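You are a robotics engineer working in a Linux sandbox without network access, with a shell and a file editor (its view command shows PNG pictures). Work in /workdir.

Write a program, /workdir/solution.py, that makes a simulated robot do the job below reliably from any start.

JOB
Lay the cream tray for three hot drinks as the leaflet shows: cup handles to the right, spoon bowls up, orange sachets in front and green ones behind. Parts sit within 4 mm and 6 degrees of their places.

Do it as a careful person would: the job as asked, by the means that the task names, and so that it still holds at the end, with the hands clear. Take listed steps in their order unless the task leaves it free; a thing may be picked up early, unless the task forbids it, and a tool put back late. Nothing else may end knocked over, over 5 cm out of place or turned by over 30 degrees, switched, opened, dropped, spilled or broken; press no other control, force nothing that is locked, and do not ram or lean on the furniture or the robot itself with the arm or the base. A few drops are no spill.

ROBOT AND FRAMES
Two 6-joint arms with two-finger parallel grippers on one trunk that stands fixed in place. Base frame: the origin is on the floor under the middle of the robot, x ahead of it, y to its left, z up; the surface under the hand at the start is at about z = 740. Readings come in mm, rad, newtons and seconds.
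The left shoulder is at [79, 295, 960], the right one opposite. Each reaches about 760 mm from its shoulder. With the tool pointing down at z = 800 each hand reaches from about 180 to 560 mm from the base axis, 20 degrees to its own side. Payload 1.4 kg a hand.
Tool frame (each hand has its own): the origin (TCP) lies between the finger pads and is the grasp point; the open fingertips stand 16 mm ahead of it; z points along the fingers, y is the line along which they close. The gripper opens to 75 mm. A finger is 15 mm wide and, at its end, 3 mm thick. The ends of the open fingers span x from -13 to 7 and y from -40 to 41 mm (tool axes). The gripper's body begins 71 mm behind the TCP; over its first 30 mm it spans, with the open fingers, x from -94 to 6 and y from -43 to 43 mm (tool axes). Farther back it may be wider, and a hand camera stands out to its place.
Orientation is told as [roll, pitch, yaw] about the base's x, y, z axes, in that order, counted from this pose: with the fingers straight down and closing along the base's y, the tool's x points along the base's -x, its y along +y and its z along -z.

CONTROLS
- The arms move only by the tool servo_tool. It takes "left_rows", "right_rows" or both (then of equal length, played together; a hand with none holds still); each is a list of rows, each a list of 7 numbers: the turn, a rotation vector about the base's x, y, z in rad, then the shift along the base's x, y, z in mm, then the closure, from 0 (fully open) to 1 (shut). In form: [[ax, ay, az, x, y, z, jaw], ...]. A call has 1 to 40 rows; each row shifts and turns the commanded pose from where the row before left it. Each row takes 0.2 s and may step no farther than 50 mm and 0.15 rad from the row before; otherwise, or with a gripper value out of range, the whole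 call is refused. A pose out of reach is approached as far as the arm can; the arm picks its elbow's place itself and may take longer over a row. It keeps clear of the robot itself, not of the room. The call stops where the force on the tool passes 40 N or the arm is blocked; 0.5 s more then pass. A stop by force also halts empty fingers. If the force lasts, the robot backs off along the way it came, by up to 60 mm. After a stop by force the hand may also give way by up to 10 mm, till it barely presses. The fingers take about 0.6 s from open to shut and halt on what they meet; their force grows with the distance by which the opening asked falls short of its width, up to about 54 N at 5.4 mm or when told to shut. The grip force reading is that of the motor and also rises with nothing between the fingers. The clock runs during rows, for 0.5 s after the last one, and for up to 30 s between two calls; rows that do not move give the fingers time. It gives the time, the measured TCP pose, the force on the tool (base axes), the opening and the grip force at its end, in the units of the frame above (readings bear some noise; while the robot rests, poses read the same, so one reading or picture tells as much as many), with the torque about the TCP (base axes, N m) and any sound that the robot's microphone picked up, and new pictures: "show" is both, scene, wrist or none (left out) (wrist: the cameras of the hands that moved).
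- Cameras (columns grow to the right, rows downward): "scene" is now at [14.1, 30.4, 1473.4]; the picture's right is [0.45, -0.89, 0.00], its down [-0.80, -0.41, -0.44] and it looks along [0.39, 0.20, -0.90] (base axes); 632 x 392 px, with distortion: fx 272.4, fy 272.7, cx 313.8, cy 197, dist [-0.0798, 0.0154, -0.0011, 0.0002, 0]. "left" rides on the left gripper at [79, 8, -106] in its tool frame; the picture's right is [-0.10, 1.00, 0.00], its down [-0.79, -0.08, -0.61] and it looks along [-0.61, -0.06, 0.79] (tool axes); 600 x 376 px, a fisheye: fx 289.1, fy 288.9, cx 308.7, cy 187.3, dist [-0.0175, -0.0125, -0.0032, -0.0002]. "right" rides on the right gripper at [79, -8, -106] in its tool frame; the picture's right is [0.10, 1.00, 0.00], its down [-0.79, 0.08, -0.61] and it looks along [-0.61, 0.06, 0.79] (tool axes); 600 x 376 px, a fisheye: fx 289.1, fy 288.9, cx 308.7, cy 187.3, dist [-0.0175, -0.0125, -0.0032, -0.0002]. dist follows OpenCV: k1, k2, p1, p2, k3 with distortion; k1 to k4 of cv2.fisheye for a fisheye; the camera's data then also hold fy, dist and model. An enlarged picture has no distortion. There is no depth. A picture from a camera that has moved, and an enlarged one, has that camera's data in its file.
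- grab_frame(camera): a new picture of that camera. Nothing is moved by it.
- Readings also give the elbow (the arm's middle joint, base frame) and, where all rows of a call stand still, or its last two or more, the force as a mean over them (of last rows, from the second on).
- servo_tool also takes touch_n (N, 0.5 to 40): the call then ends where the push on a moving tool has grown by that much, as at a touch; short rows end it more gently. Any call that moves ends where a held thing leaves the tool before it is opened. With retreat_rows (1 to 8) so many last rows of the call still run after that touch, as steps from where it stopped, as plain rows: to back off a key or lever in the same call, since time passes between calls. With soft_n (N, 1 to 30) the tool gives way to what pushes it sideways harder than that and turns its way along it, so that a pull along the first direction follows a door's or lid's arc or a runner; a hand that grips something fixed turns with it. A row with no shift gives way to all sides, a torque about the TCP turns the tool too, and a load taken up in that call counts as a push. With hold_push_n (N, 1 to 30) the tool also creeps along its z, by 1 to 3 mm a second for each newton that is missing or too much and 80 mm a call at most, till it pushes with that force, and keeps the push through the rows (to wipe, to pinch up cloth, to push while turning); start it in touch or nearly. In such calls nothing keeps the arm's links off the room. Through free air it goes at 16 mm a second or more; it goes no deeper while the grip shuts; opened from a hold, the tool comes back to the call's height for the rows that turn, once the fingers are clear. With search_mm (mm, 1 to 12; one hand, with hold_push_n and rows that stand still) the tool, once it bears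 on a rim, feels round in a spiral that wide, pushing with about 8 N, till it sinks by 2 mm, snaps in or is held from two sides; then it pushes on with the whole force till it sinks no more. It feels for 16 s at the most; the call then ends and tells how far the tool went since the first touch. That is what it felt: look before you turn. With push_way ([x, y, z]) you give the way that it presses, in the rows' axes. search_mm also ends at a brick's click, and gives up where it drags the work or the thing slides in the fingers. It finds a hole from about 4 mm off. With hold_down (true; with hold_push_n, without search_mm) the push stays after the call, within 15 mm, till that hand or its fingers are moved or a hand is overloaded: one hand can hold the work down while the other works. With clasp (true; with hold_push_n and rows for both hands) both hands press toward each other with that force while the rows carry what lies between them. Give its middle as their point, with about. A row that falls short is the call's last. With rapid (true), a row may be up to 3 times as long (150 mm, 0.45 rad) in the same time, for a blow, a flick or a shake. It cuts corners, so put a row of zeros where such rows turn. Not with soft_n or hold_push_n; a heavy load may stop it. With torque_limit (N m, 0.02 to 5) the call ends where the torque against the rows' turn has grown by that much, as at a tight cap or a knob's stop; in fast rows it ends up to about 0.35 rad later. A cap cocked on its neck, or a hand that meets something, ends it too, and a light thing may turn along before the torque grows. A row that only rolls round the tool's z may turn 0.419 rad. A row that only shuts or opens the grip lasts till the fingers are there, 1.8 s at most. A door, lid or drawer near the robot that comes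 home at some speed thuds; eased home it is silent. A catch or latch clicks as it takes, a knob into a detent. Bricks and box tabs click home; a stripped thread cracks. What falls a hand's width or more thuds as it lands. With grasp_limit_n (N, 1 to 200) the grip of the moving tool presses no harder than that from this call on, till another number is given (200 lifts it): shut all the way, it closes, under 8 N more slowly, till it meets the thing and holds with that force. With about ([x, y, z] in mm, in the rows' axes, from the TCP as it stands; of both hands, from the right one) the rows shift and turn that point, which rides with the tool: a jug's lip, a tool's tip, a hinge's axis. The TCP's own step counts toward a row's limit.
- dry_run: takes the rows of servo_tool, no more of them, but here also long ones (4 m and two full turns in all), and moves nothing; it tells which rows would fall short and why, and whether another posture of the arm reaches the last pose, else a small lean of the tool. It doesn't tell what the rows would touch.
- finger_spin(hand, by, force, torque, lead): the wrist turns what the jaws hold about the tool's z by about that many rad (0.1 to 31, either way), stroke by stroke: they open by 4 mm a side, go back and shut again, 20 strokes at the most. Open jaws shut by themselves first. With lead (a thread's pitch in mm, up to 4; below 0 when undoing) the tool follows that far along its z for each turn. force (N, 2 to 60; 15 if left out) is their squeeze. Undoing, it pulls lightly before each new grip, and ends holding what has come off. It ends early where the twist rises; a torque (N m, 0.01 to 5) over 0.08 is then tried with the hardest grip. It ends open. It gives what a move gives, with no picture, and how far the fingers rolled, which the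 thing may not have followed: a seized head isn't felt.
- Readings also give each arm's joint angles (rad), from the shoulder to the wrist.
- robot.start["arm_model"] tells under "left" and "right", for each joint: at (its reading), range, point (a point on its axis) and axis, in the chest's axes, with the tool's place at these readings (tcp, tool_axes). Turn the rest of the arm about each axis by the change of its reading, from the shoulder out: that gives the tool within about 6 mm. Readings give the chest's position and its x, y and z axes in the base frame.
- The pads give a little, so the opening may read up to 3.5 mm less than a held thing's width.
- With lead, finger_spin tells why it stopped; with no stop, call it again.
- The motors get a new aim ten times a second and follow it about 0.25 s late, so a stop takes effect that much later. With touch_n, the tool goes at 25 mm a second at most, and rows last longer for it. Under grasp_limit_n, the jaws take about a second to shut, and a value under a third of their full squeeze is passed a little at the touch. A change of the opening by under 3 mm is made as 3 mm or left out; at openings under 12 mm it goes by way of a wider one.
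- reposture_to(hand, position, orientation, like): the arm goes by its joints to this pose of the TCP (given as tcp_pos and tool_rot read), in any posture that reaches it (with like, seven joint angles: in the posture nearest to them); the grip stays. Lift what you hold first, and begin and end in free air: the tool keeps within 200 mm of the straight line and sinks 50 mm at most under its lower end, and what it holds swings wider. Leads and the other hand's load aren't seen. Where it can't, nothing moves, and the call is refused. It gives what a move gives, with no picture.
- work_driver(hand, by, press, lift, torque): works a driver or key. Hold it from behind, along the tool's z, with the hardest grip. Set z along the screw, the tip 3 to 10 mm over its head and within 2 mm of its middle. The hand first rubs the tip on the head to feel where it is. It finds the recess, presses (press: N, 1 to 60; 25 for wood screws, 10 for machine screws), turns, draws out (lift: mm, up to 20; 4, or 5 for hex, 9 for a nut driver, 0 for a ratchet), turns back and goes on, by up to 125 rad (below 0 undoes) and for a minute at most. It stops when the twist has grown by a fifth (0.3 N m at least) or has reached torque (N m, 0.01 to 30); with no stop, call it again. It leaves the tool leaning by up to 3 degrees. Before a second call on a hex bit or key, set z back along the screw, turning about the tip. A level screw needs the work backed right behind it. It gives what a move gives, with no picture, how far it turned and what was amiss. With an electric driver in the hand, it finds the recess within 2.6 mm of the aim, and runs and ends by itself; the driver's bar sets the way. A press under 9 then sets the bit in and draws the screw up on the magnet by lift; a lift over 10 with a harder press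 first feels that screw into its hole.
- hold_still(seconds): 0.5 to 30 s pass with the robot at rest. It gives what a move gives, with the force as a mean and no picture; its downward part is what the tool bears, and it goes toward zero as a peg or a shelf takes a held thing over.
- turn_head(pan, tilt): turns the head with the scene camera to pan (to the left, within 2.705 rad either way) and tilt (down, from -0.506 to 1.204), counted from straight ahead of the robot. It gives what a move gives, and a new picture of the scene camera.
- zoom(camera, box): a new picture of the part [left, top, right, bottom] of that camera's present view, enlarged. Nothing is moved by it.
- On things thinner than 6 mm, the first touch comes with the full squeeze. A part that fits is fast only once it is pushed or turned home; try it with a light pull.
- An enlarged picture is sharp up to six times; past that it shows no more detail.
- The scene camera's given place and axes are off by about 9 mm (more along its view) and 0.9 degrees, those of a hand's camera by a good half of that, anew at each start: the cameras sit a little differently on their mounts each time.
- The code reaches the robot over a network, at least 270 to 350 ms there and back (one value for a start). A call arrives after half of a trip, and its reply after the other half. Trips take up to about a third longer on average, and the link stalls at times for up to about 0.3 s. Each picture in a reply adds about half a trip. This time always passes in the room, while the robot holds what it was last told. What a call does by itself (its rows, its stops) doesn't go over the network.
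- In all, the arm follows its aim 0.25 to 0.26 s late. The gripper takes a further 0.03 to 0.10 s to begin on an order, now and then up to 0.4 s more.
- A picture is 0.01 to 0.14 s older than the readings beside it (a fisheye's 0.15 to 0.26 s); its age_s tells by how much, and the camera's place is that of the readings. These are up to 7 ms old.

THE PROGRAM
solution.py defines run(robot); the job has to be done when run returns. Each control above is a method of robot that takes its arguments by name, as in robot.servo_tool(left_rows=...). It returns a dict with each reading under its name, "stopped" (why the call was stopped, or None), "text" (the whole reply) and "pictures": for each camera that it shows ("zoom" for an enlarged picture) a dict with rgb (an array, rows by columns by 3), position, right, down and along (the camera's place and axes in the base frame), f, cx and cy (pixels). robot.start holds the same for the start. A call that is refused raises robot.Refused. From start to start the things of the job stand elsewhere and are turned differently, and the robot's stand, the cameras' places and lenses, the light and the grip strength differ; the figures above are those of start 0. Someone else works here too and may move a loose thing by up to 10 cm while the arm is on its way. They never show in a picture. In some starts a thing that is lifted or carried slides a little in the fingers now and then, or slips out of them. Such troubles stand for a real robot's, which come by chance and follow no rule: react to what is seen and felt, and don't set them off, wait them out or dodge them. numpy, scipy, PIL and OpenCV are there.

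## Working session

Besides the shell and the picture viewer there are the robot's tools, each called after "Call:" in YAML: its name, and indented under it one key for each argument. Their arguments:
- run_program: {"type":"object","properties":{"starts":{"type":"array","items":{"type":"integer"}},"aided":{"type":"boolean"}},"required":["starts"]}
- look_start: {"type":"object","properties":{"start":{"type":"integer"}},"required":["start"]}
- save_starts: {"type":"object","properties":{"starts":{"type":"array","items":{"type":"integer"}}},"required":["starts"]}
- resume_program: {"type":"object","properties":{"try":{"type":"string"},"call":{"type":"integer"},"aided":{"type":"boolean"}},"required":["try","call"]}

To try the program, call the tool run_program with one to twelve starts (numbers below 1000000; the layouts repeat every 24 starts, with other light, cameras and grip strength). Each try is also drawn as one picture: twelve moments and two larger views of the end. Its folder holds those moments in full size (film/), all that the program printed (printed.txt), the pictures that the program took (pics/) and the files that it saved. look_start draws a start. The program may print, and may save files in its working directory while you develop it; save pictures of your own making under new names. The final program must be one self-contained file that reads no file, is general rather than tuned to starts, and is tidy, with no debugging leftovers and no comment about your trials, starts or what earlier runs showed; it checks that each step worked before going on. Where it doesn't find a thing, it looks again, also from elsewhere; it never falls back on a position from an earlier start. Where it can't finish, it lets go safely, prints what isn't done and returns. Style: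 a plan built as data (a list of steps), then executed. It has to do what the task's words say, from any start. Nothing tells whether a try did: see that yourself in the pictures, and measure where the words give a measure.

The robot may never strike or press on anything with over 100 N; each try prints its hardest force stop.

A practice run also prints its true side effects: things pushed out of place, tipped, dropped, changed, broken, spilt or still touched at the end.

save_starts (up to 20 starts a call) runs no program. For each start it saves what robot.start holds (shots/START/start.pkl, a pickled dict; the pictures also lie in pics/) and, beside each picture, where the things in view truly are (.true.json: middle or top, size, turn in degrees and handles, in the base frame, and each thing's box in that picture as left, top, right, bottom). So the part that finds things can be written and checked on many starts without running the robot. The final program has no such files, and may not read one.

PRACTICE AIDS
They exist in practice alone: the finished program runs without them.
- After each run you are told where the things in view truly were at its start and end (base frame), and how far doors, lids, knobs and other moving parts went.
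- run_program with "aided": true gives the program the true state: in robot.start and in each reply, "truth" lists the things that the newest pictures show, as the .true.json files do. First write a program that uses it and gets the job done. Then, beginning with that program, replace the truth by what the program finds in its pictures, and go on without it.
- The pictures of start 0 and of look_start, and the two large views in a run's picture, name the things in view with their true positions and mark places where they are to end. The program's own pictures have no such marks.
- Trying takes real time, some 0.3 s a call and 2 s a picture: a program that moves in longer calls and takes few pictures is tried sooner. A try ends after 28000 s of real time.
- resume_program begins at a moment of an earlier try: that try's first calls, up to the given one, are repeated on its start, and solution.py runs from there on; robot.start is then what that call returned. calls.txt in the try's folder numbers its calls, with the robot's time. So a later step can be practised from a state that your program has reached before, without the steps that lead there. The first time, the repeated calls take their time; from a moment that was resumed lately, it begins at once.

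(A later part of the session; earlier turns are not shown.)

```bash
cd /workdir; cat src/e_world.py
```

```text
# ------------------------------------------------------------------ what the robot knows of its table

WORK_AREA = np.array([[180.0, -580.0], [820.0, 880.0]])
ROBOT_PLATE = block(0, 0, 172, 432, 800, 863)
HEAD_POSE = {"pan": 0.3, "tilt": 1.0}
HEAD_CAMERA_SPREAD = (9, 9, 12, 1, 1, 1)
STEADY = (1e-3,) * 6
SETTLED, FOUND, FOUND_LEVEL = (0.8, 0.8, 0.5, 0.5, 0.5, 1.0), (10, 10, 4, 8, 8, 8), (8, 8, 0.3, 0.1, 0.1, 5)
SEEN_FROM_AFAR = (2.5, 2.5, 2.0, 1.0, 1.0, 2.0)
SEEN_WELL, BORNE_OUT = 25, 0.5
CREAM = np.array([1.0, 0.98, 0.88])


def spread(deviations):
    return np.diag(np.square(deviations, dtype=float))


@dataclass(eq=False)
class Thing:
    name: str
    shape: Shape
    colour: int = ANY
    pose: np.ndarray = None
    covariance: np.ndarray = None

    @property
    def solids(self):
        return [solid.moved(self.pose) for solid in self.shape.solids]

    @property
    def middle(self):
        return apply(self.pose, self.shape.middle)

    def put(self, T, deviations=SETTLED):
        self.pose, self.covariance = T, spread(deviations)

    def seen(self, T, covariance, doubt=STEADY):
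        """Take in a fitted pose."""
        self.pose, self.covariance = T, covariance + spread(self.shape.drift) + spread(doubt)
        if self.shape.stable and tilt_of(T) < 3.0:
            self.pose = upright(*self.middle - self.shape.middle, yaw_of(T))
            keep = np.array([1, 1, 1, 0.3, 0.3, 1])
            self.covariance = self.covariance * np.outer(keep, keep)


class World:
    """The things on the table, placed in the frame of the head camera, and the ways to look at them."""

    def __init__(self, robot, arms):
        self.robot, self.arms, self.things = robot, arms, []
        self.scene = self.tray = None
        self.whites = {}

    def solids(self, but=()):
        return [ROBOT_PLATE] + [solid for thing in self.things if thing not in but for solid in thing.solids]

    def hidden(self, view, points, thing=None):
        """Which of the points lie behind another thing or behind the robot."""
        eye = view.pose[:3, 3]
        hidden = np.zeros(len(points), bool)
        for solid in self.solids(but=[thing]):
            hidden |= solid.hides(points, eye, 0.3)
        ranges = np.linalg.norm(points - eye, axis=1, keepdims=True)
        for arm in self.arms:
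            own = arm is view.arm
            balls = arm.spheres(view.pose @ inverse(arm.mount) if own else None)
            centres, radii = balls[:, :3] - eye, balls[:, 3] + (1.0 if own else 2.0)
            distances = np.linalg.norm(centres, axis=1)
            ahead = (points - eye) / ranges @ centres.T
            crossed = (distances ** 2 - ahead ** 2 < radii ** 2) & (ahead > 0) & (ahead < ranges + radii)
            hidden |= crossed[:, distances > radii + 15].any(1)
        return hidden

    def outline(self, view, thing):
        edges = thing.shape.edges(apply(inverse(thing.pose), view.pose[:3, 3]), thing.colour)
        edges = edges[view.shows(view.pixels(apply(thing.pose, edges.at)))]
        return edges[~self.hidden(view, apply(thing.pose, edges.at), thing)]

    def fit(self, views, things, reaches, landmarks=(), camera=spread(STEADY), start=None):
        """Fit the first view's camera, with this covariance, and the things to the pictures; landmarks stay put.

        A thing in the hand that took the first view moves with the camera, and within the fingers.
        """
        eye, origin, arm = views[0], views[0].pose, views[0].arm
        poses = [thing.pose for thing in things]

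        def assume(x):
            eye.pose = nudged(origin, x[:6])
            for thing, T, delta in zip(things, poses, x[6:].reshape(-1, 6)):
                held = arm and thing is arm.held
                thing.pose = eye.pose @ inverse(arm.mount) @ nudged(np.eye(4), delta) @ arm.first_grip if held else nudged(T, delta)
        prior = block_diag(camera, *[thing.covariance for thing in things])
        start = None if start is None else np.pad(start, (0, len(prior) - len(start)))
        return fit_edges(list(product(views, [*things, *landmarks])), self.outline, assume, prior, reaches, start)

    def refit(self, views, thing, reaches=WIDE):
        """Fit one thing and return the fit's support; if that is poor or little is in view, leave the thing as it was."""
        before = thing.pose
        fit = self.fit(views, [thing], reaches)
        if fit.seen(thing) < SEEN_WELL:
            thing.pose = before
            return None
        if fit.support(thing) < BORNE_OUT:
            thing.pose = before
        else:
            thing.seen(thing.pose, fit.covariance[6:, 6:])
        return fit.support(thing)

    def balance(self, view):
        """Learn from the tray's cream floor how white looks to this camera."""
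        points = apply(self.tray.pose, [(x, y, TRAY.FLOOR) for x in range(-105, 20, 15) for y in range(-180, 181, 15)])
        points = points[view.shows(view.pixels(points)) & ~self.hidden(view, points, self.tray)]
        if len(points) > 20:
            self.whites[view.arm] = np.median(view.sample(view.pixels(points)), axis=0) / CREAM

    def colours(self, view, pixels):
        return view.sample(pixels) / self.whites.get(view.arm, 200.0)

    def colour_seen(self, view, thing):
        """How much of what lies just within the thing's outline has its colour."""
        edges = self.outline(view, thing)
        edges = edges[edges.kind == thing.colour].moved(thing.pose)
        if thing.colour == ANY or len(edges) < 5:
            return 1.0
        uv, normal = edge_pixels(view, edges)
        scale = view.focal[0] / norm(thing.middle - view.pose[:3, 3])
        return colour_share(self.colours(view, uv - normal * max(1.8 * scale, 1.5)), thing.colour)

    def zoom(self, point, radius):
        """An enlarged picture of the head camera round a point."""
        scene = self.scene
        middle = scene.pixels(point)
        half = min(radius / norm(point - scene.pose[:3, 3]) * scene.focal[0], scene.height / 2)
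        middle = np.clip(middle, half, np.array([scene.width, scene.height]) - half)
        box = [float(v) for v in (*middle - half, *middle + half)]
        return View(self.robot.zoom(camera="scene", box=box)["pictures"]["zoom"], scene.pose)

    def close_up(self, thing):
        return self.zoom(thing.middle, max(1.15 * thing.shape.radius, 165))

    def overview(self):
        return [self.zoom(np.array([400.0, y, MAT]), 440) for y in (480, -150)]

    def open_ground(self, view, thing):
        """A picture that is 1 where nothing that is known stands in the way."""
        v, u = np.mgrid[:view.height:6, :view.width:6]
        rays = view.rays(np.c_[u.ravel(), v.ravel()]) @ view.pose[:3, :3].T
        points = view.pose[:3, 3] + rays * (MAT + 22 - view.pose[2, 3]) / np.minimum(rays[:, 2:], -0.05)
        free = ~self.hidden(view, points, thing).reshape(v.shape)
        return cv2.resize(free.astype(np.float32), (view.width, view.height))

    def sightings(self, view, thing, area, rests):
        """Poses within the area at which the thing's outline would suit the picture, with their merits."""
        shape, ground, found = thing.shape, self.open_ground(view, thing), []
        distance = norm(view.pose[:3, 3] - [*np.mean(area, axis=0), MAT])
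        step, cell = 4.0, 4.0 * np.clip(distance // 16, 12, 50)
        axis = np.arange(-cell / 2 - step, cell / 2 + step + 0.1, step)
        shifts = np.stack(np.meshgrid(axis, axis, [0]), -1).reshape(-1, 3)
        blur = round(float(np.clip(2.0 * view.focal[0] / distance, 1.2, 3.0)), 1)
        for x, y in product(*[np.arange(low + cell / 2, high + cell / 2, cell) for low, high in area.T]):
            if view.shows(view.pixels(shifts[::7] + [x, y, MAT])).mean() < 0.2:
                continue
            for rest in rests:
                T = shift(x, y, MAT) @ rest
                edges = shape.body(apply(inverse(T), view.pose[:3, 3]), thing.colour).thinned(shape.samples).moved(T)
                uv = view.pixels(edges.at[:, None] + shifts)
                shown = view.sample(uv, ground) * view.shows(uv)
                normal = edge_pixels(view, edges)[1]
                merit = edge_merit(view, uv, normal, edges.kind, blur)
                merit = edges.weight @ (merit * shown) / np.maximum(edges.weight @ shown, 0.65 * edges.weight.sum())
                peaks = np.flatnonzero((maximum_filter(merit.reshape(len(axis), -1), 5).ravel() == merit) & (merit > 0.05))
                coloured = edges.kind == thing.colour
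                if thing.colour != ANY and coloured.any() and len(peaks):
                    within = (uv[:, peaks] - 2 * blur * normal[:, None])[coloured].swapaxes(0, 1)
                    merit[peaks] *= 0.2 + np.minimum(colour_share(self.colours(view, within), thing.colour), 0.6)
                found += [(merit[i], view, pose(shifts[i]) @ T) for i in peaks]
        return found

    def face(self, view, thing):
        """Turn a round thing so that its handle or its tubes suit the picture."""
        trials = []
        for yaw in np.arange(0, thing.shape.period, 4.0):
            T = thing.pose @ turn(Z, yaw)
            marks = thing.shape.marks(apply(inverse(T), view.pose[:3, 3]), thing.colour)
            if marks is None:
                return
            if len(marks):
                uv, normal = edge_pixels(view, marks.moved(T))
                merit = edge_merit(view, uv[:, None], normal, marks.kind, 1.2)[:, 0] * view.shows(uv)
                trials.append((merit.sum() / (len(marks) + 10), yaw))
        if trials:
            thing.pose = thing.pose @ turn(Z, max(trials)[1])

    def pin_down(self, view, thing):
        """Fit a thing whose pose is known only roughly, from several beginnings. Returns how good the best fit is."""
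        rough, best = thing.pose, (0.0, thing.pose, thing.covariance)
        doubt = spread(FOUND if thing.shape.tips else FOUND_LEVEL)
        beginnings = [(0, 0, 0, 0, 0), (4, 0, 0, 0, 0), (-4, 0, 0, 0, 0), (0, 4, 0, 0, 0), (0, -4, 0, 0, 0)]
        if thing.shape.tips:
            beginnings += [(0, 0, 0, 11, 0), (0, 0, 0, -11, 0), (0, 0, 0, 0, 11), (0, 0, 0, 0, -11)]
        for delta in beginnings:
            thing.pose, thing.covariance = rough, doubt
            start = nudged(pose(thing.middle), [*delta, 0]) @ inverse(pose(thing.middle)) @ rough
            self.fit([view], [thing], WIDE[:3], start=np.r_[np.zeros(6), difference(start, rough)])
            self.face(view, thing)
            fit = self.fit([view], [thing], WIDE[1:])
            merit = fit.support(thing) * min(1, fit.seen(thing) / SEEN_WELL, 2.5 * self.colour_seen(view, thing))
            if merit > best[0]:
                best = merit, thing.pose, fit.covariance[6:, 6:]
            if merit > 0.85:
                break
        thing.pose, thing.covariance = best[1:]
        return best[0]

    def candidates(self, thing, views, area, rests):
        """The few likeliest poses of the thing, each with the view that shows it."""
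        others, chosen = self.solids(but=[thing]), []
        found = sorted((s for view in views for s in self.sightings(view, thing, area, rests)), key=lambda s: -s[0])
        for merit, view, T in found:
            core = apply(T, thing.shape.middle)
            if len(chosen) == 4 or merit < 0.6 * found[0][0] and chosen:
                break
            if all(solid.distance(core) > 0 for solid in others) and all(norm(core - c) > 25 for c, _, _ in chosen):
                chosen.append((core, view, T))
        return [candidate[1:] for candidate in chosen]

    def search(self, thing, views, area=WORK_AREA):
        """Look for the thing all over the area. Returns whether it was found."""
        best = BORNE_OUT, thing.pose, thing.covariance
        for view, T in (c for rests in thing.shape.rests for c in self.candidates(thing, views, area, rests)):
            thing.pose = T
            quality = self.pin_down(view if view.arm else self.close_up(thing), thing)
            note("sighting", thing.name, T[:3, 3], 0, round(quality, 2))
            best = max(best, (quality, thing.pose, thing.covariance), key=lambda b: b[0])
            if quality > 0.7:
                break
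        thing.pose, thing.covariance = best[1:]
        if best[0] > BORNE_OUT:
            thing.seen(*best[1:], SEEN_FROM_AFAR if thing.shape.tips else np.multiply(SEEN_FROM_AFAR, [1, 1, 1, .1, .1, .3]))
            self.things += [thing] * (thing not in self.things)
        return best[0] > BORNE_OUT

    def find_tray(self):
        """Find the tray, and by it the true pose of the head camera."""
        self.scene = View(self.robot.turn_head(**HEAD_POSE)["pictures"]["scene"])
        tray, views = Thing("tray", TRAY), self.overview()
        for _, T in (c for rests in TRAY.rests for c in self.candidates(tray, views, WORK_AREA, rests)):
            tray.put(T, (30, 30, 0.1, 0.02, 0.02, 4))
            view = self.close_up(tray)
            fit = self.fit([view], [tray], VERY_WIDE + WIDE, camera=spread(HEAD_CAMERA_SPREAD))
            if fit.support(tray) > 0.6:
                self.scene.pose, self.tray = view.pose, tray
                tray.covariance = spread(TRAY.drift)
                self.things.append(tray)
                self.balance(view)
                return
        raise Trouble("the tray is not in view")

    def add(self, name, shape, colour, T):
        """Take in a thing that should stand at this pose, if a close look bears that out."""
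        thing = Thing(name, shape, colour)
        thing.put(T, (1.5, 1.5, 0.5, 1, 1.5, 2))
        self.things.append(thing)
        return thing

    def find_sachets(self, box):
        """Read the colour that stands in each slot of the supply box."""
        box.shape = BOX
        sachets = [self.add("sachet", SACHET, ANY, box.pose @ shift(x, y, BOX.FLOOR)) for x, y in slot_places(0, 0)]
        view = self.close_up(box)
        band = np.array([(-3, y, z) for y in np.linspace(-25, 25, 11) for z in (72, 75, 78)])
        for sachet in sachets:
            seen = self.colours(view, view.pixels(apply(sachet.pose, band)))
            colour = max(("orange", "purple", "green"), key=lambda name: colour_share(seen, COLOURS[name]))
            sachet.name, sachet.colour = colour + " sachet", COLOURS[colour]
            note(colour, colour_share(seen, sachet.colour))
        fit = self.fit([view], [box, *sachets], WIDE[1:])
        return [fit.support(sachet) for sachet in sachets]

    def find_spoons(self, stand):
        spoons = [self.add("spoon", SPOON, ANY, stand.pose @ shift(x, 0, STAND.FLOOR)) for x in STAND.HOLES]
        fit = self.fit([self.close_up(stand)], [stand, *spoons], WIDE[1:])
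        return [fit.support(spoon) for spoon in spoons]

    def hand_view(self, arm):
        picture = arm.play_rows([], show="wrist")["pictures"][arm.name]
        return View(picture, arm.tool @ arm.mount, arm)

    def look_at_fingers(self, view):
        """Learn how the camera sits on the hand."""
        arm = view.arm
        fingers, mount = Thing("fingers", Fingers(arm.width), pose=np.eye(4)), arm.mount
        edges, view.pose = fingers.shape.body(None, ANY), mount

        def assume(x):
            view.pose = nudged(mount, x)
        start = np.r_[mount[:3, :2] @ best_shift(view, edges, 30) * -0.42, 0, 0, 0]
        fit = fit_edges([(view, fingers)], lambda *_: edges, assume, arm.covariance[MOUNT, MOUNT], WIDE, start)
        note("fingers", fit.x, fit.support(fingers))
        if fit.support(fingers) > BORNE_OUT:
            arm.learn(np.eye(len(arm.errors))[MOUNT], fit.x, fit.covariance)
        view.pose = arm.tool @ arm.mount

    def look(self, arm, things=(), helpers=(), extra=(), view=None):
        """Fit the hand, these things and what it holds to a picture of its camera and any of the head's.

        Helpers are fitted too but need not show. Returns the things that the pictures do not bear out; unless there
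        are none, nothing is learnt.
        """
        view = view or self.hand_view(arm)
        things = [*things, *([arm.held] if arm.held else [])]
        loose = [*things, *helpers]
        camera, jacobian = arm.camera_belief()
        doubt = jacobian @ arm.covariance @ jacobian.T
        before, attempts = [(thing.pose, thing.covariance) for thing in loose], []
        if arm.held:
            arm.held.covariance = spread(arm.held.shape.play)
        for boldly in (False, True):
            view.pose, start = camera, np.zeros(6 + 6 * len(loose))
            for thing, (T, _) in zip(loose, before):
                thing.pose = T
            if arm.held:
                start[6 * len(things):6 * len(things) + 6] = difference(arm.grip @ inverse(arm.first_grip), np.eye(4))
            if boldly:
                self.guess_shifts(view, things, start)
            fit = self.fit([view, *extra], loose, VERY_WIDE if boldly else WIDE, [self.tray], doubt, start)
            supports = {thing: fit.support(thing) if fit.seen(thing) >= (10 if thing in things else 80) else None
                        for thing in (*things, self.tray)}
            known = [support for support in supports.values() if support is not None]
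            attempts.append((np.mean(known or [0]) - 0.05 * boldly, fit, supports, view.pose, [thing.pose for thing in loose]))
            if min(known or [0]) > 0.65:
                break
        _, fit, supports, view.pose, poses = max(attempts, key=lambda attempt: attempt[0])
        missed = [thing for thing, support in supports.items() if support is not None and support < 0.42]
        note("look", arm, fit, things, len(attempts))
        record(self, view, extra, loose, poses)
        if missed:
            for thing, (T, covariance) in zip(loose, before):
                thing.pose, thing.covariance = T, covariance
            return missed
        for i, (thing, T) in enumerate(zip(loose, poses), 1):
            if thing is arm.held:
                arm.grip = arm.mount @ inverse(view.pose) @ T
                if extra or norm(fit.x[6 * i:6 * i + 6] / thing.shape.play) > 3:
                    arm.first_grip = arm.grip
            elif thing in things or fit.support(thing) > BORNE_OUT:
                thing.seen(T, fit.covariance[6 * i:6 * i + 6, 6 * i:6 * i + 6])
            else:
                thing.pose, thing.covariance = before[i - 1]
        arm.learn(jacobian, fit.x[:6], fit.covariance[:6, :6])
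        return []

    def guess_shifts(self, view, things, start):
        """Where a fit from the believed poses fails, begin it from the best shift of each outline in the picture."""
        arm = view.arm
        for i, thing in enumerate([self.tray, *things]):
            edges = self.outline(view, thing).moved(thing.pose)
            if len(edges) < (10 if i else 80):
                continue
            middle = view.pixels(edges.at).mean(0)
            seen, expected = view.rays([middle + best_shift(view, edges, 22 if i else 40), middle]) @ view.pose[:3, :3].T
            distance = norm(edges.at.mean(0) - view.pose[:3, 3])
            if i == 0:
                start[3:6] = np.cross(seen, expected) / DEG
            elif thing is arm.held:
                start[6 * i:6 * i + 3] += distance * (seen - expected) @ arm.tool[:3, :3]
                thing.covariance = 9 * thing.covariance
            else:
                start[6 * i:6 * i + 3] = distance * (rotvec_matrix(start[3:6] * DEG) @ seen - expected)
                thing.covariance = thing.covariance + spread((6, 6, 2, 3, 3, 4) if thing.shape.tips else (6, 6, 0, 0, 0, 2))
```

```bash
cd /workdir; cat src/f_plan.py
```

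```text
# ------------------------------------------------------------------ choosing grasps and ways

PARKED = {"left": np.array([-1.7, .25, 1.55, 1.34, 1.57, 0]), "right": np.array([-1.2, .25, 1.55, 1.34, 1.57, 0])}
TRUNK = drum(70, 860, 1600, -20, 0)
HOVER, ROOMY = 24.0, 20.0


@dataclass(eq=False)
class Place:
    """Where a thing is to stand: on what, at which pose in that one's frame, and under how high a rim."""
    support: Thing
    pose: np.ndarray
    rim: float = 0.0
    lift: float = 35.0      # how far above it the thing is clear of all that stands round it
    period: float = 0.0     # the turn after which it is right again; 0 if any turn is

    def poses(self):
        return self.support.pose @ self.pose @ np.array([turn(Z, yaw) for yaw in np.arange(0, 360, self.period or 15.0)])

    def error(self, thing):
        """By how many mm and degrees the thing is off."""
        T = inverse(self.support.pose @ self.pose) @ thing.pose
        twist = abs(wrap(yaw_of(T), self.period)) if self.period else 0.0
        return norm(apply(T, thing.shape.middle) - thing.shape.middle), float(np.hypot(tilt_of(T), twist))

    def seat(self, thing):
        """A thing that stands flat here is at a known height."""
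        frame = self.support.pose @ self.pose
        T = inverse(frame) @ thing.pose
        if thing.shape.stable and tilt_of(T) < 3 and abs(T[2, 3]) < 2.5:
            thing.put(frame @ upright(*T[:2, 3], 0, yaw_of(T)), (0.5, 0.5, 0.1, 0.1, 0.1, 2))


class Room:
    """The solids and spheres that a moving arm has to keep clear of."""

    def __init__(self, solids, spheres=np.zeros((0, 4)), floor=MAT):
        self.solids, self.spheres, self.floor = solids, spheres, floor

    def clearance(self, spheres):
        """The least gap for each set of spheres (..., n, 4), up to ROOMY mm."""
        flat = spheres.reshape(-1, 4)
        centres, gaps = flat[:, :3], np.minimum(flat[:, 2] - flat[:, 3] - self.floor, ROOMY)
        for solid in self.solids:
            reach = np.abs(solid.frame[:3, :3]) @ solid.half + ROOMY
            near = np.flatnonzero((np.abs(centres - solid.frame[:3, 3]) < reach + flat[:, 3:]).all(1))
            gaps[near] = np.minimum(gaps[near], solid.distance(centres[near]) - flat[near, 3])
        if len(self.spheres):
            gaps = np.minimum(gaps, (cdist(centres, self.spheres[:, :3]) - self.spheres[:, 3]).min(1) - flat[:, 3])
        return gaps.reshape(spheres.shape[:-1]).min(-1)


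def padded_hand(arm, width):
    """The hand's spheres, grown by what is doubtful about their places: more, the farther from the fingertips."""
    spheres = hand_spheres(width, arm.side)
    spheres[:, 3] += np.clip(-spheres[:, 2] / 25 - 0.5, 0, 4)
    return spheres


def padded_arm(arm, tools):
    return arm.chain.spheres(arm.chain.joints(tools))[..., 1:, :] + [0, 0, 0, 6]


def strain(q):
    """The cost of postures: it grows near the joints' limits and is endless beyond them."""
    slack = np.minimum(q - LIMITS[:, 0], LIMITS[:, 1] - q)
    cost = (np.maximum(1 - slack / [.3, .3, .5, .15, .6, .3], 0) ** 2).sum(-1)
    return np.where(slack.min(-1) > 0, 2.5 * cost, np.inf)


def crowding(gap):
    return np.where(gap > 1.5, (np.maximum(9 - gap, 0) / 3.2) ** 2, np.inf)


def raised(tools, height):
    return shift(z=height) @ tools


def leaned(tools, pivots, degrees):
    return pose(pivots) @ turn(Y, -degrees) @ pose(-pivots) @ tools


def lifted(shape, tools, foot, height):
    """The tools that have lifted a thing off this point."""
    return raised(leaned(tools, foot, shape.lean * np.clip(height / 25, 0, 1)), height)


def backed_off(shape, tools, distance):
    """The tools moved back out of a grasp: upward, as far as that lies in the plane of the fingers."""
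    closing = tools[..., :3, 1]
    way = unit(Z - closing * closing[..., 2:])
    way = unit(way - tools[..., :3, 2] * (np.abs(tools[..., 2, 2:3]) < 0.55) * 9)
    tips = apply(tools, FINGERTIP * Z)
    return pose(way * distance) @ leaned(tools, tips, shape.lean * np.clip(distance / shape.depth, 0, 1))


class Planner:
    def __init__(self, world):
        self.world = world

    def room(self, but, floor=MAT, arm=None):
        return Room([TRUNK, *self.world.solids(but)], *([arm.spheres()] if arm else []), floor=floor)

    def costs(self, arm, thing, tools, foot, lift, floor=MAT, rise=0.0):
        """The cost of taking or leaving the thing with each of these tool poses."""
        shape, flat = thing.shape, tools.reshape(-1, 4, 4)
        _, first, index = np.unique(np.round(flat.reshape(-1, 16) + 0.0013, 2), axis=0, return_index=True, return_inverse=True)
        flat = flat[first]
        holding = np.array([lifted(shape, flat, foot, height) for height in (0, 12, 25, lift)])
        free = np.array([backed_off(shape, raised(flat, rise), shape.depth * share + hover)
                         for share, hover in ((0, 0), (0.5, 0), (1, 0), (1, HOVER))])
        poses = np.vstack([holding, free])
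        cost = strain(arm.angles(poses)).max(0) + (np.arccos(np.clip(-flat[:, 2, 2], -1, 1)) / (35 * DEG)) ** 2
        usable = np.flatnonzero(np.isfinite(cost))
        if len(usable):
            room = self.room([thing], floor)
            gaps = [room.clearance(moved_spheres(holding[:, usable], padded_hand(arm, shape.width))),
                    room.clearance(moved_spheres(free[:, usable], padded_hand(arm, shape.gap))),
                    room.clearance(padded_arm(arm, holding[::3, usable]))]
            cost[usable] += crowding(np.vstack(gaps).min(0))
        return cost[index.ravel()].reshape(tools.shape[:-2])

    def taking(self, arm, thing, lift):
        floor = min(MAT, apply(thing.pose, thing.shape.skin)[:, 2].min() + 18 * np.sin(tilt_of(thing.pose) * DEG))
        tools = thing.pose @ thing.shape.grasps
        return self.costs(arm, thing, tools, thing.pose[:3, 3], lift, floor) + thing.shape.awkwardness

    def leaving(self, arm, thing, place, grasps):
        """Costs by the place's turn and the grasp."""
        poses = place.poses()
        return self.costs(arm, thing, poses[:, None] @ grasps, poses[0, :3, 3], place.lift, rise=thing.shape.rise)

    def direct(self, thing, lift, place):
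        """The cost, arm and grasp of the best way to bring the thing to the place in one go."""
        best = np.inf, None, None
        for arm in self.world.arms:
            cost = self.taking(arm, thing, lift)
            usable = np.flatnonzero(np.isfinite(cost))
            if len(usable):
                cost = cost[usable] + self.leaving(arm, thing, place, thing.shape.grasps[usable]).min(0)
                best = min(best, (cost.min(), arm, thing.shape.grasps[usable[cost.argmin()]]), key=lambda b: b[0])
        return best

    def route(self, thing, lift, place, stations):
        """The arm, grasp and place of the next move: straight to the place if that goes well, else to a station."""
        best = *self.direct(thing, lift, place), place
        here = thing.pose
        for station in stations if best[0] > 9 else ():
            cost, arm, grasp = self.direct(thing, lift, station)
            for T in station.poses()[::1 if station.period else 24] if cost + 4 < best[0] else ():
                thing.pose = T
                onward = self.direct(thing, station.lift, place)[0]
                thing.pose = here
                if cost + onward + 4 < best[0]:
                    best = cost + onward + 4, arm, grasp, station
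        note("route", thing.name, round(best[0], 1), best[1] and best[1].name, best[3] is place)
        return best

    def handover(self, thing, lift, place):
        """The cost, giving arm and grasp of the best way to pass the thing from hand to hand."""
        grasps, options = thing.shape.grasps, []
        for giver, taker in (self.world.arms, self.world.arms[::-1]):
            first, second = self.taking(giver, thing, lift), self.leaving(taker, thing, place, grasps).min(0)
            for i in np.argsort(first)[:24]:
                if np.isfinite(first[i]):
                    pairs = first[i] + second + self.meeting(giver, grasps[i], taker, thing, second)
                    options += [(pairs[j], giver, taker, i, j) for j in np.argsort(pairs)[:2] if np.isfinite(pairs[j])]
        best = np.inf, None, None
        for cost, giver, taker, i, j in sorted(options, key=lambda option: option[0])[:10]:
            if cost < best[0]:
                cost += self.meeting_pose(giver, grasps[i], taker, grasps[j], thing)[0]
                best = min(best, (cost, giver, grasps[i]), key=lambda b: b[0])
        return best

    def meeting(self, giver, grasp, taker, thing, costs):
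        """The cost of each of the taker's grasps beside the giver's hand."""
        shape, usable = thing.shape, np.isfinite(costs)
        tools, result = shape.grasps[usable], np.full(len(costs), np.inf)
        if usable.any():
            room = Room([], moved_spheres(grasp, padded_hand(giver, shape.width + 6)), -np.inf)
            hands = moved_spheres(np.array([tools, tools @ shift(z=-25)]), padded_hand(taker, shape.width + 6))
            result[usable] = crowding(0.5 * room.clearance(hands).min(0) - 2)
        return result

    def meeting_pose(self, giver, first, taker, second, thing):
        """The cost and the pose of the thing in the air at which both hands hold it best."""
        turns = np.array([turn(Z, yaw) @ turn(Y, pitch) @ turn(X, roll) @ shift(z=-85)
                          for yaw in range(0, 360, 15) for pitch in (-30, 0, 30) for roll in range(-90, 91, 15)])
        spots = np.array([shift(x, y, z) for x in (330, 390) for y in (-70, 0, 70) for z in (MAT + 190, MAT + 240)])
        poses = (spots[:, None] @ turns).reshape(-1, 4, 4)
        cost = 1.5 * np.abs(unit(self.world.scene.pose[:3, 3] - poses[:, :3, 3]) * poses[:, :3, 0]).sum(1) * -1 + 1.5
        for arm, grasp in product((giver, taker), (None,)):
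            grasp = first if arm is giver else second
            for back in (0, 60):
                usable = np.isfinite(cost)
                cost[usable] += 0.5 * strain(arm.angles(poses[usable] @ grasp @ shift(z=-back)))
        room = self.room([thing])
        for i in np.argsort(cost)[:60]:
            if np.isfinite(cost[i]):
                tools = poses[i] @ first, poses[i] @ second
                arms = [padded_arm(arm, T) for arm, T in zip((giver, taker), tools)]
                hands = [moved_spheres(T, padded_hand(arm, 20)) for arm, T in zip((giver, taker), tools)]
                if (room.clearance(np.vstack(arms + hands)) >= ROOMY
                        and Room([], np.vstack([arms[0], hands[0]])).clearance(arms[1]) >= ROOMY
                        and Room([], hands[1]).clearance(arms[0]) >= ROOMY):
                    return cost[i], poses[i]
        return np.inf, None

    def way(self, arm, goal, margin=ROOMY):
        """Angles through which the arm can swing to these, clear of everything."""
        other = next(a for a in self.world.arms if a is not arm)
        room = self.room([arm.held], arm=other)
        hand = padded_hand(arm, arm.width)
        if arm.held:
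            hand = np.vstack([hand, np.pad(apply(arm.grip, arm.held.shape.skin), ((0, 0), (0, 1)))])
        hand[:, 3] += margin - ROOMY

        def clearance(q):
            tools = arm.tool_at(q)
            gap = np.minimum(room.clearance(moved_spheres(tools, hand)), room.clearance(padded_arm(arm, tools)))
            if arm.held and arm.held.shape.full:
                gap = np.where((tools @ arm.grip)[..., 2, 2] > np.cos(24 * DEG), gap, -np.inf)
            return gap, tools[..., :3, 3]

        nodes = np.array([arm.q, goal, *self.waypoints(arm, arm.q), *self.waypoints(arm, goal)])
        nodes = np.vstack([nodes[:2], nodes[2:][np.isfinite(strain(nodes[2:]))]])
        gaps, _ = clearance(nodes)
        keep = (gaps >= ROOMY) | (np.arange(len(nodes)) < 2)
        nodes, gaps = nodes[keep], gaps[keep]
        lengths = cdist(nodes * [1, 1, 1, .5, .5, .3], nodes * [1, 1, 1, .5, .5, .3]) + 0.25

        def passable(i, j):
            q = nodes[i] + np.linspace(0, 1, int(14 * lengths[i, j]) + 5)[:, None] * (nodes[j] - nodes[i])
            gap, at = clearance(q)
            ends = [gaps[k] - 2 + 0.12 * np.linalg.norm(at - at[end], axis=1) for k, end in ((i, 0), (j, -1))]
            return (gap >= np.minimum(ROOMY - 2, np.minimum(*ends))).all()

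        queue, reached = [(0.0, 0.0, [0])], set()
        while queue:
            _, length, path = heappop(queue)
            if path[-1] in reached or len(path) > 1 and not passable(*path[-2:]):
                continue
            if path[-1] == 1:
                return nodes[path[1:]]
            reached.add(path[-1])
            for j in set(range(len(nodes))) - reached:
                further = length + lengths[path[-1], j]
                heappush(queue, (further + (j != 1) * lengths[j, 1], further, path + [j]))
        raise Trouble(f"no free way for the {arm.name} arm")

    @staticmethod
    def waypoints(arm, q):
        """Postures above, behind and beside this one."""
        tool = arm.tool_at(q)
        out = unit((tool[:3, 3] - [60, 300 * arm.side, 0]) * [1, 1, 0])
        poses = [pose(up * Z - back * out) @ tool for up, back in
                 ((25, 0), (50, 0), (90, 0), (140, 0), (40, 30), (80, 50), (130, 70), (180, 120), (110, -60), (0, 50))]
        poses += [tool @ shift(z=-back) for back in (40, 90)]
        high = [np.r_[q[0] + swerve, shoulder, elbow, wrist, yaw, q[5]] for swerve in (-0.4, 0, 0.4)
                for shoulder, elbow, wrist, yaw in ((.25, 1.55, 1.34, 1.57), (.45, 1.25, 1.3, 1.57), (.1, 1.6, .9, q[4]))]
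        return [*arm.angles(np.array(poses)), *high]
```

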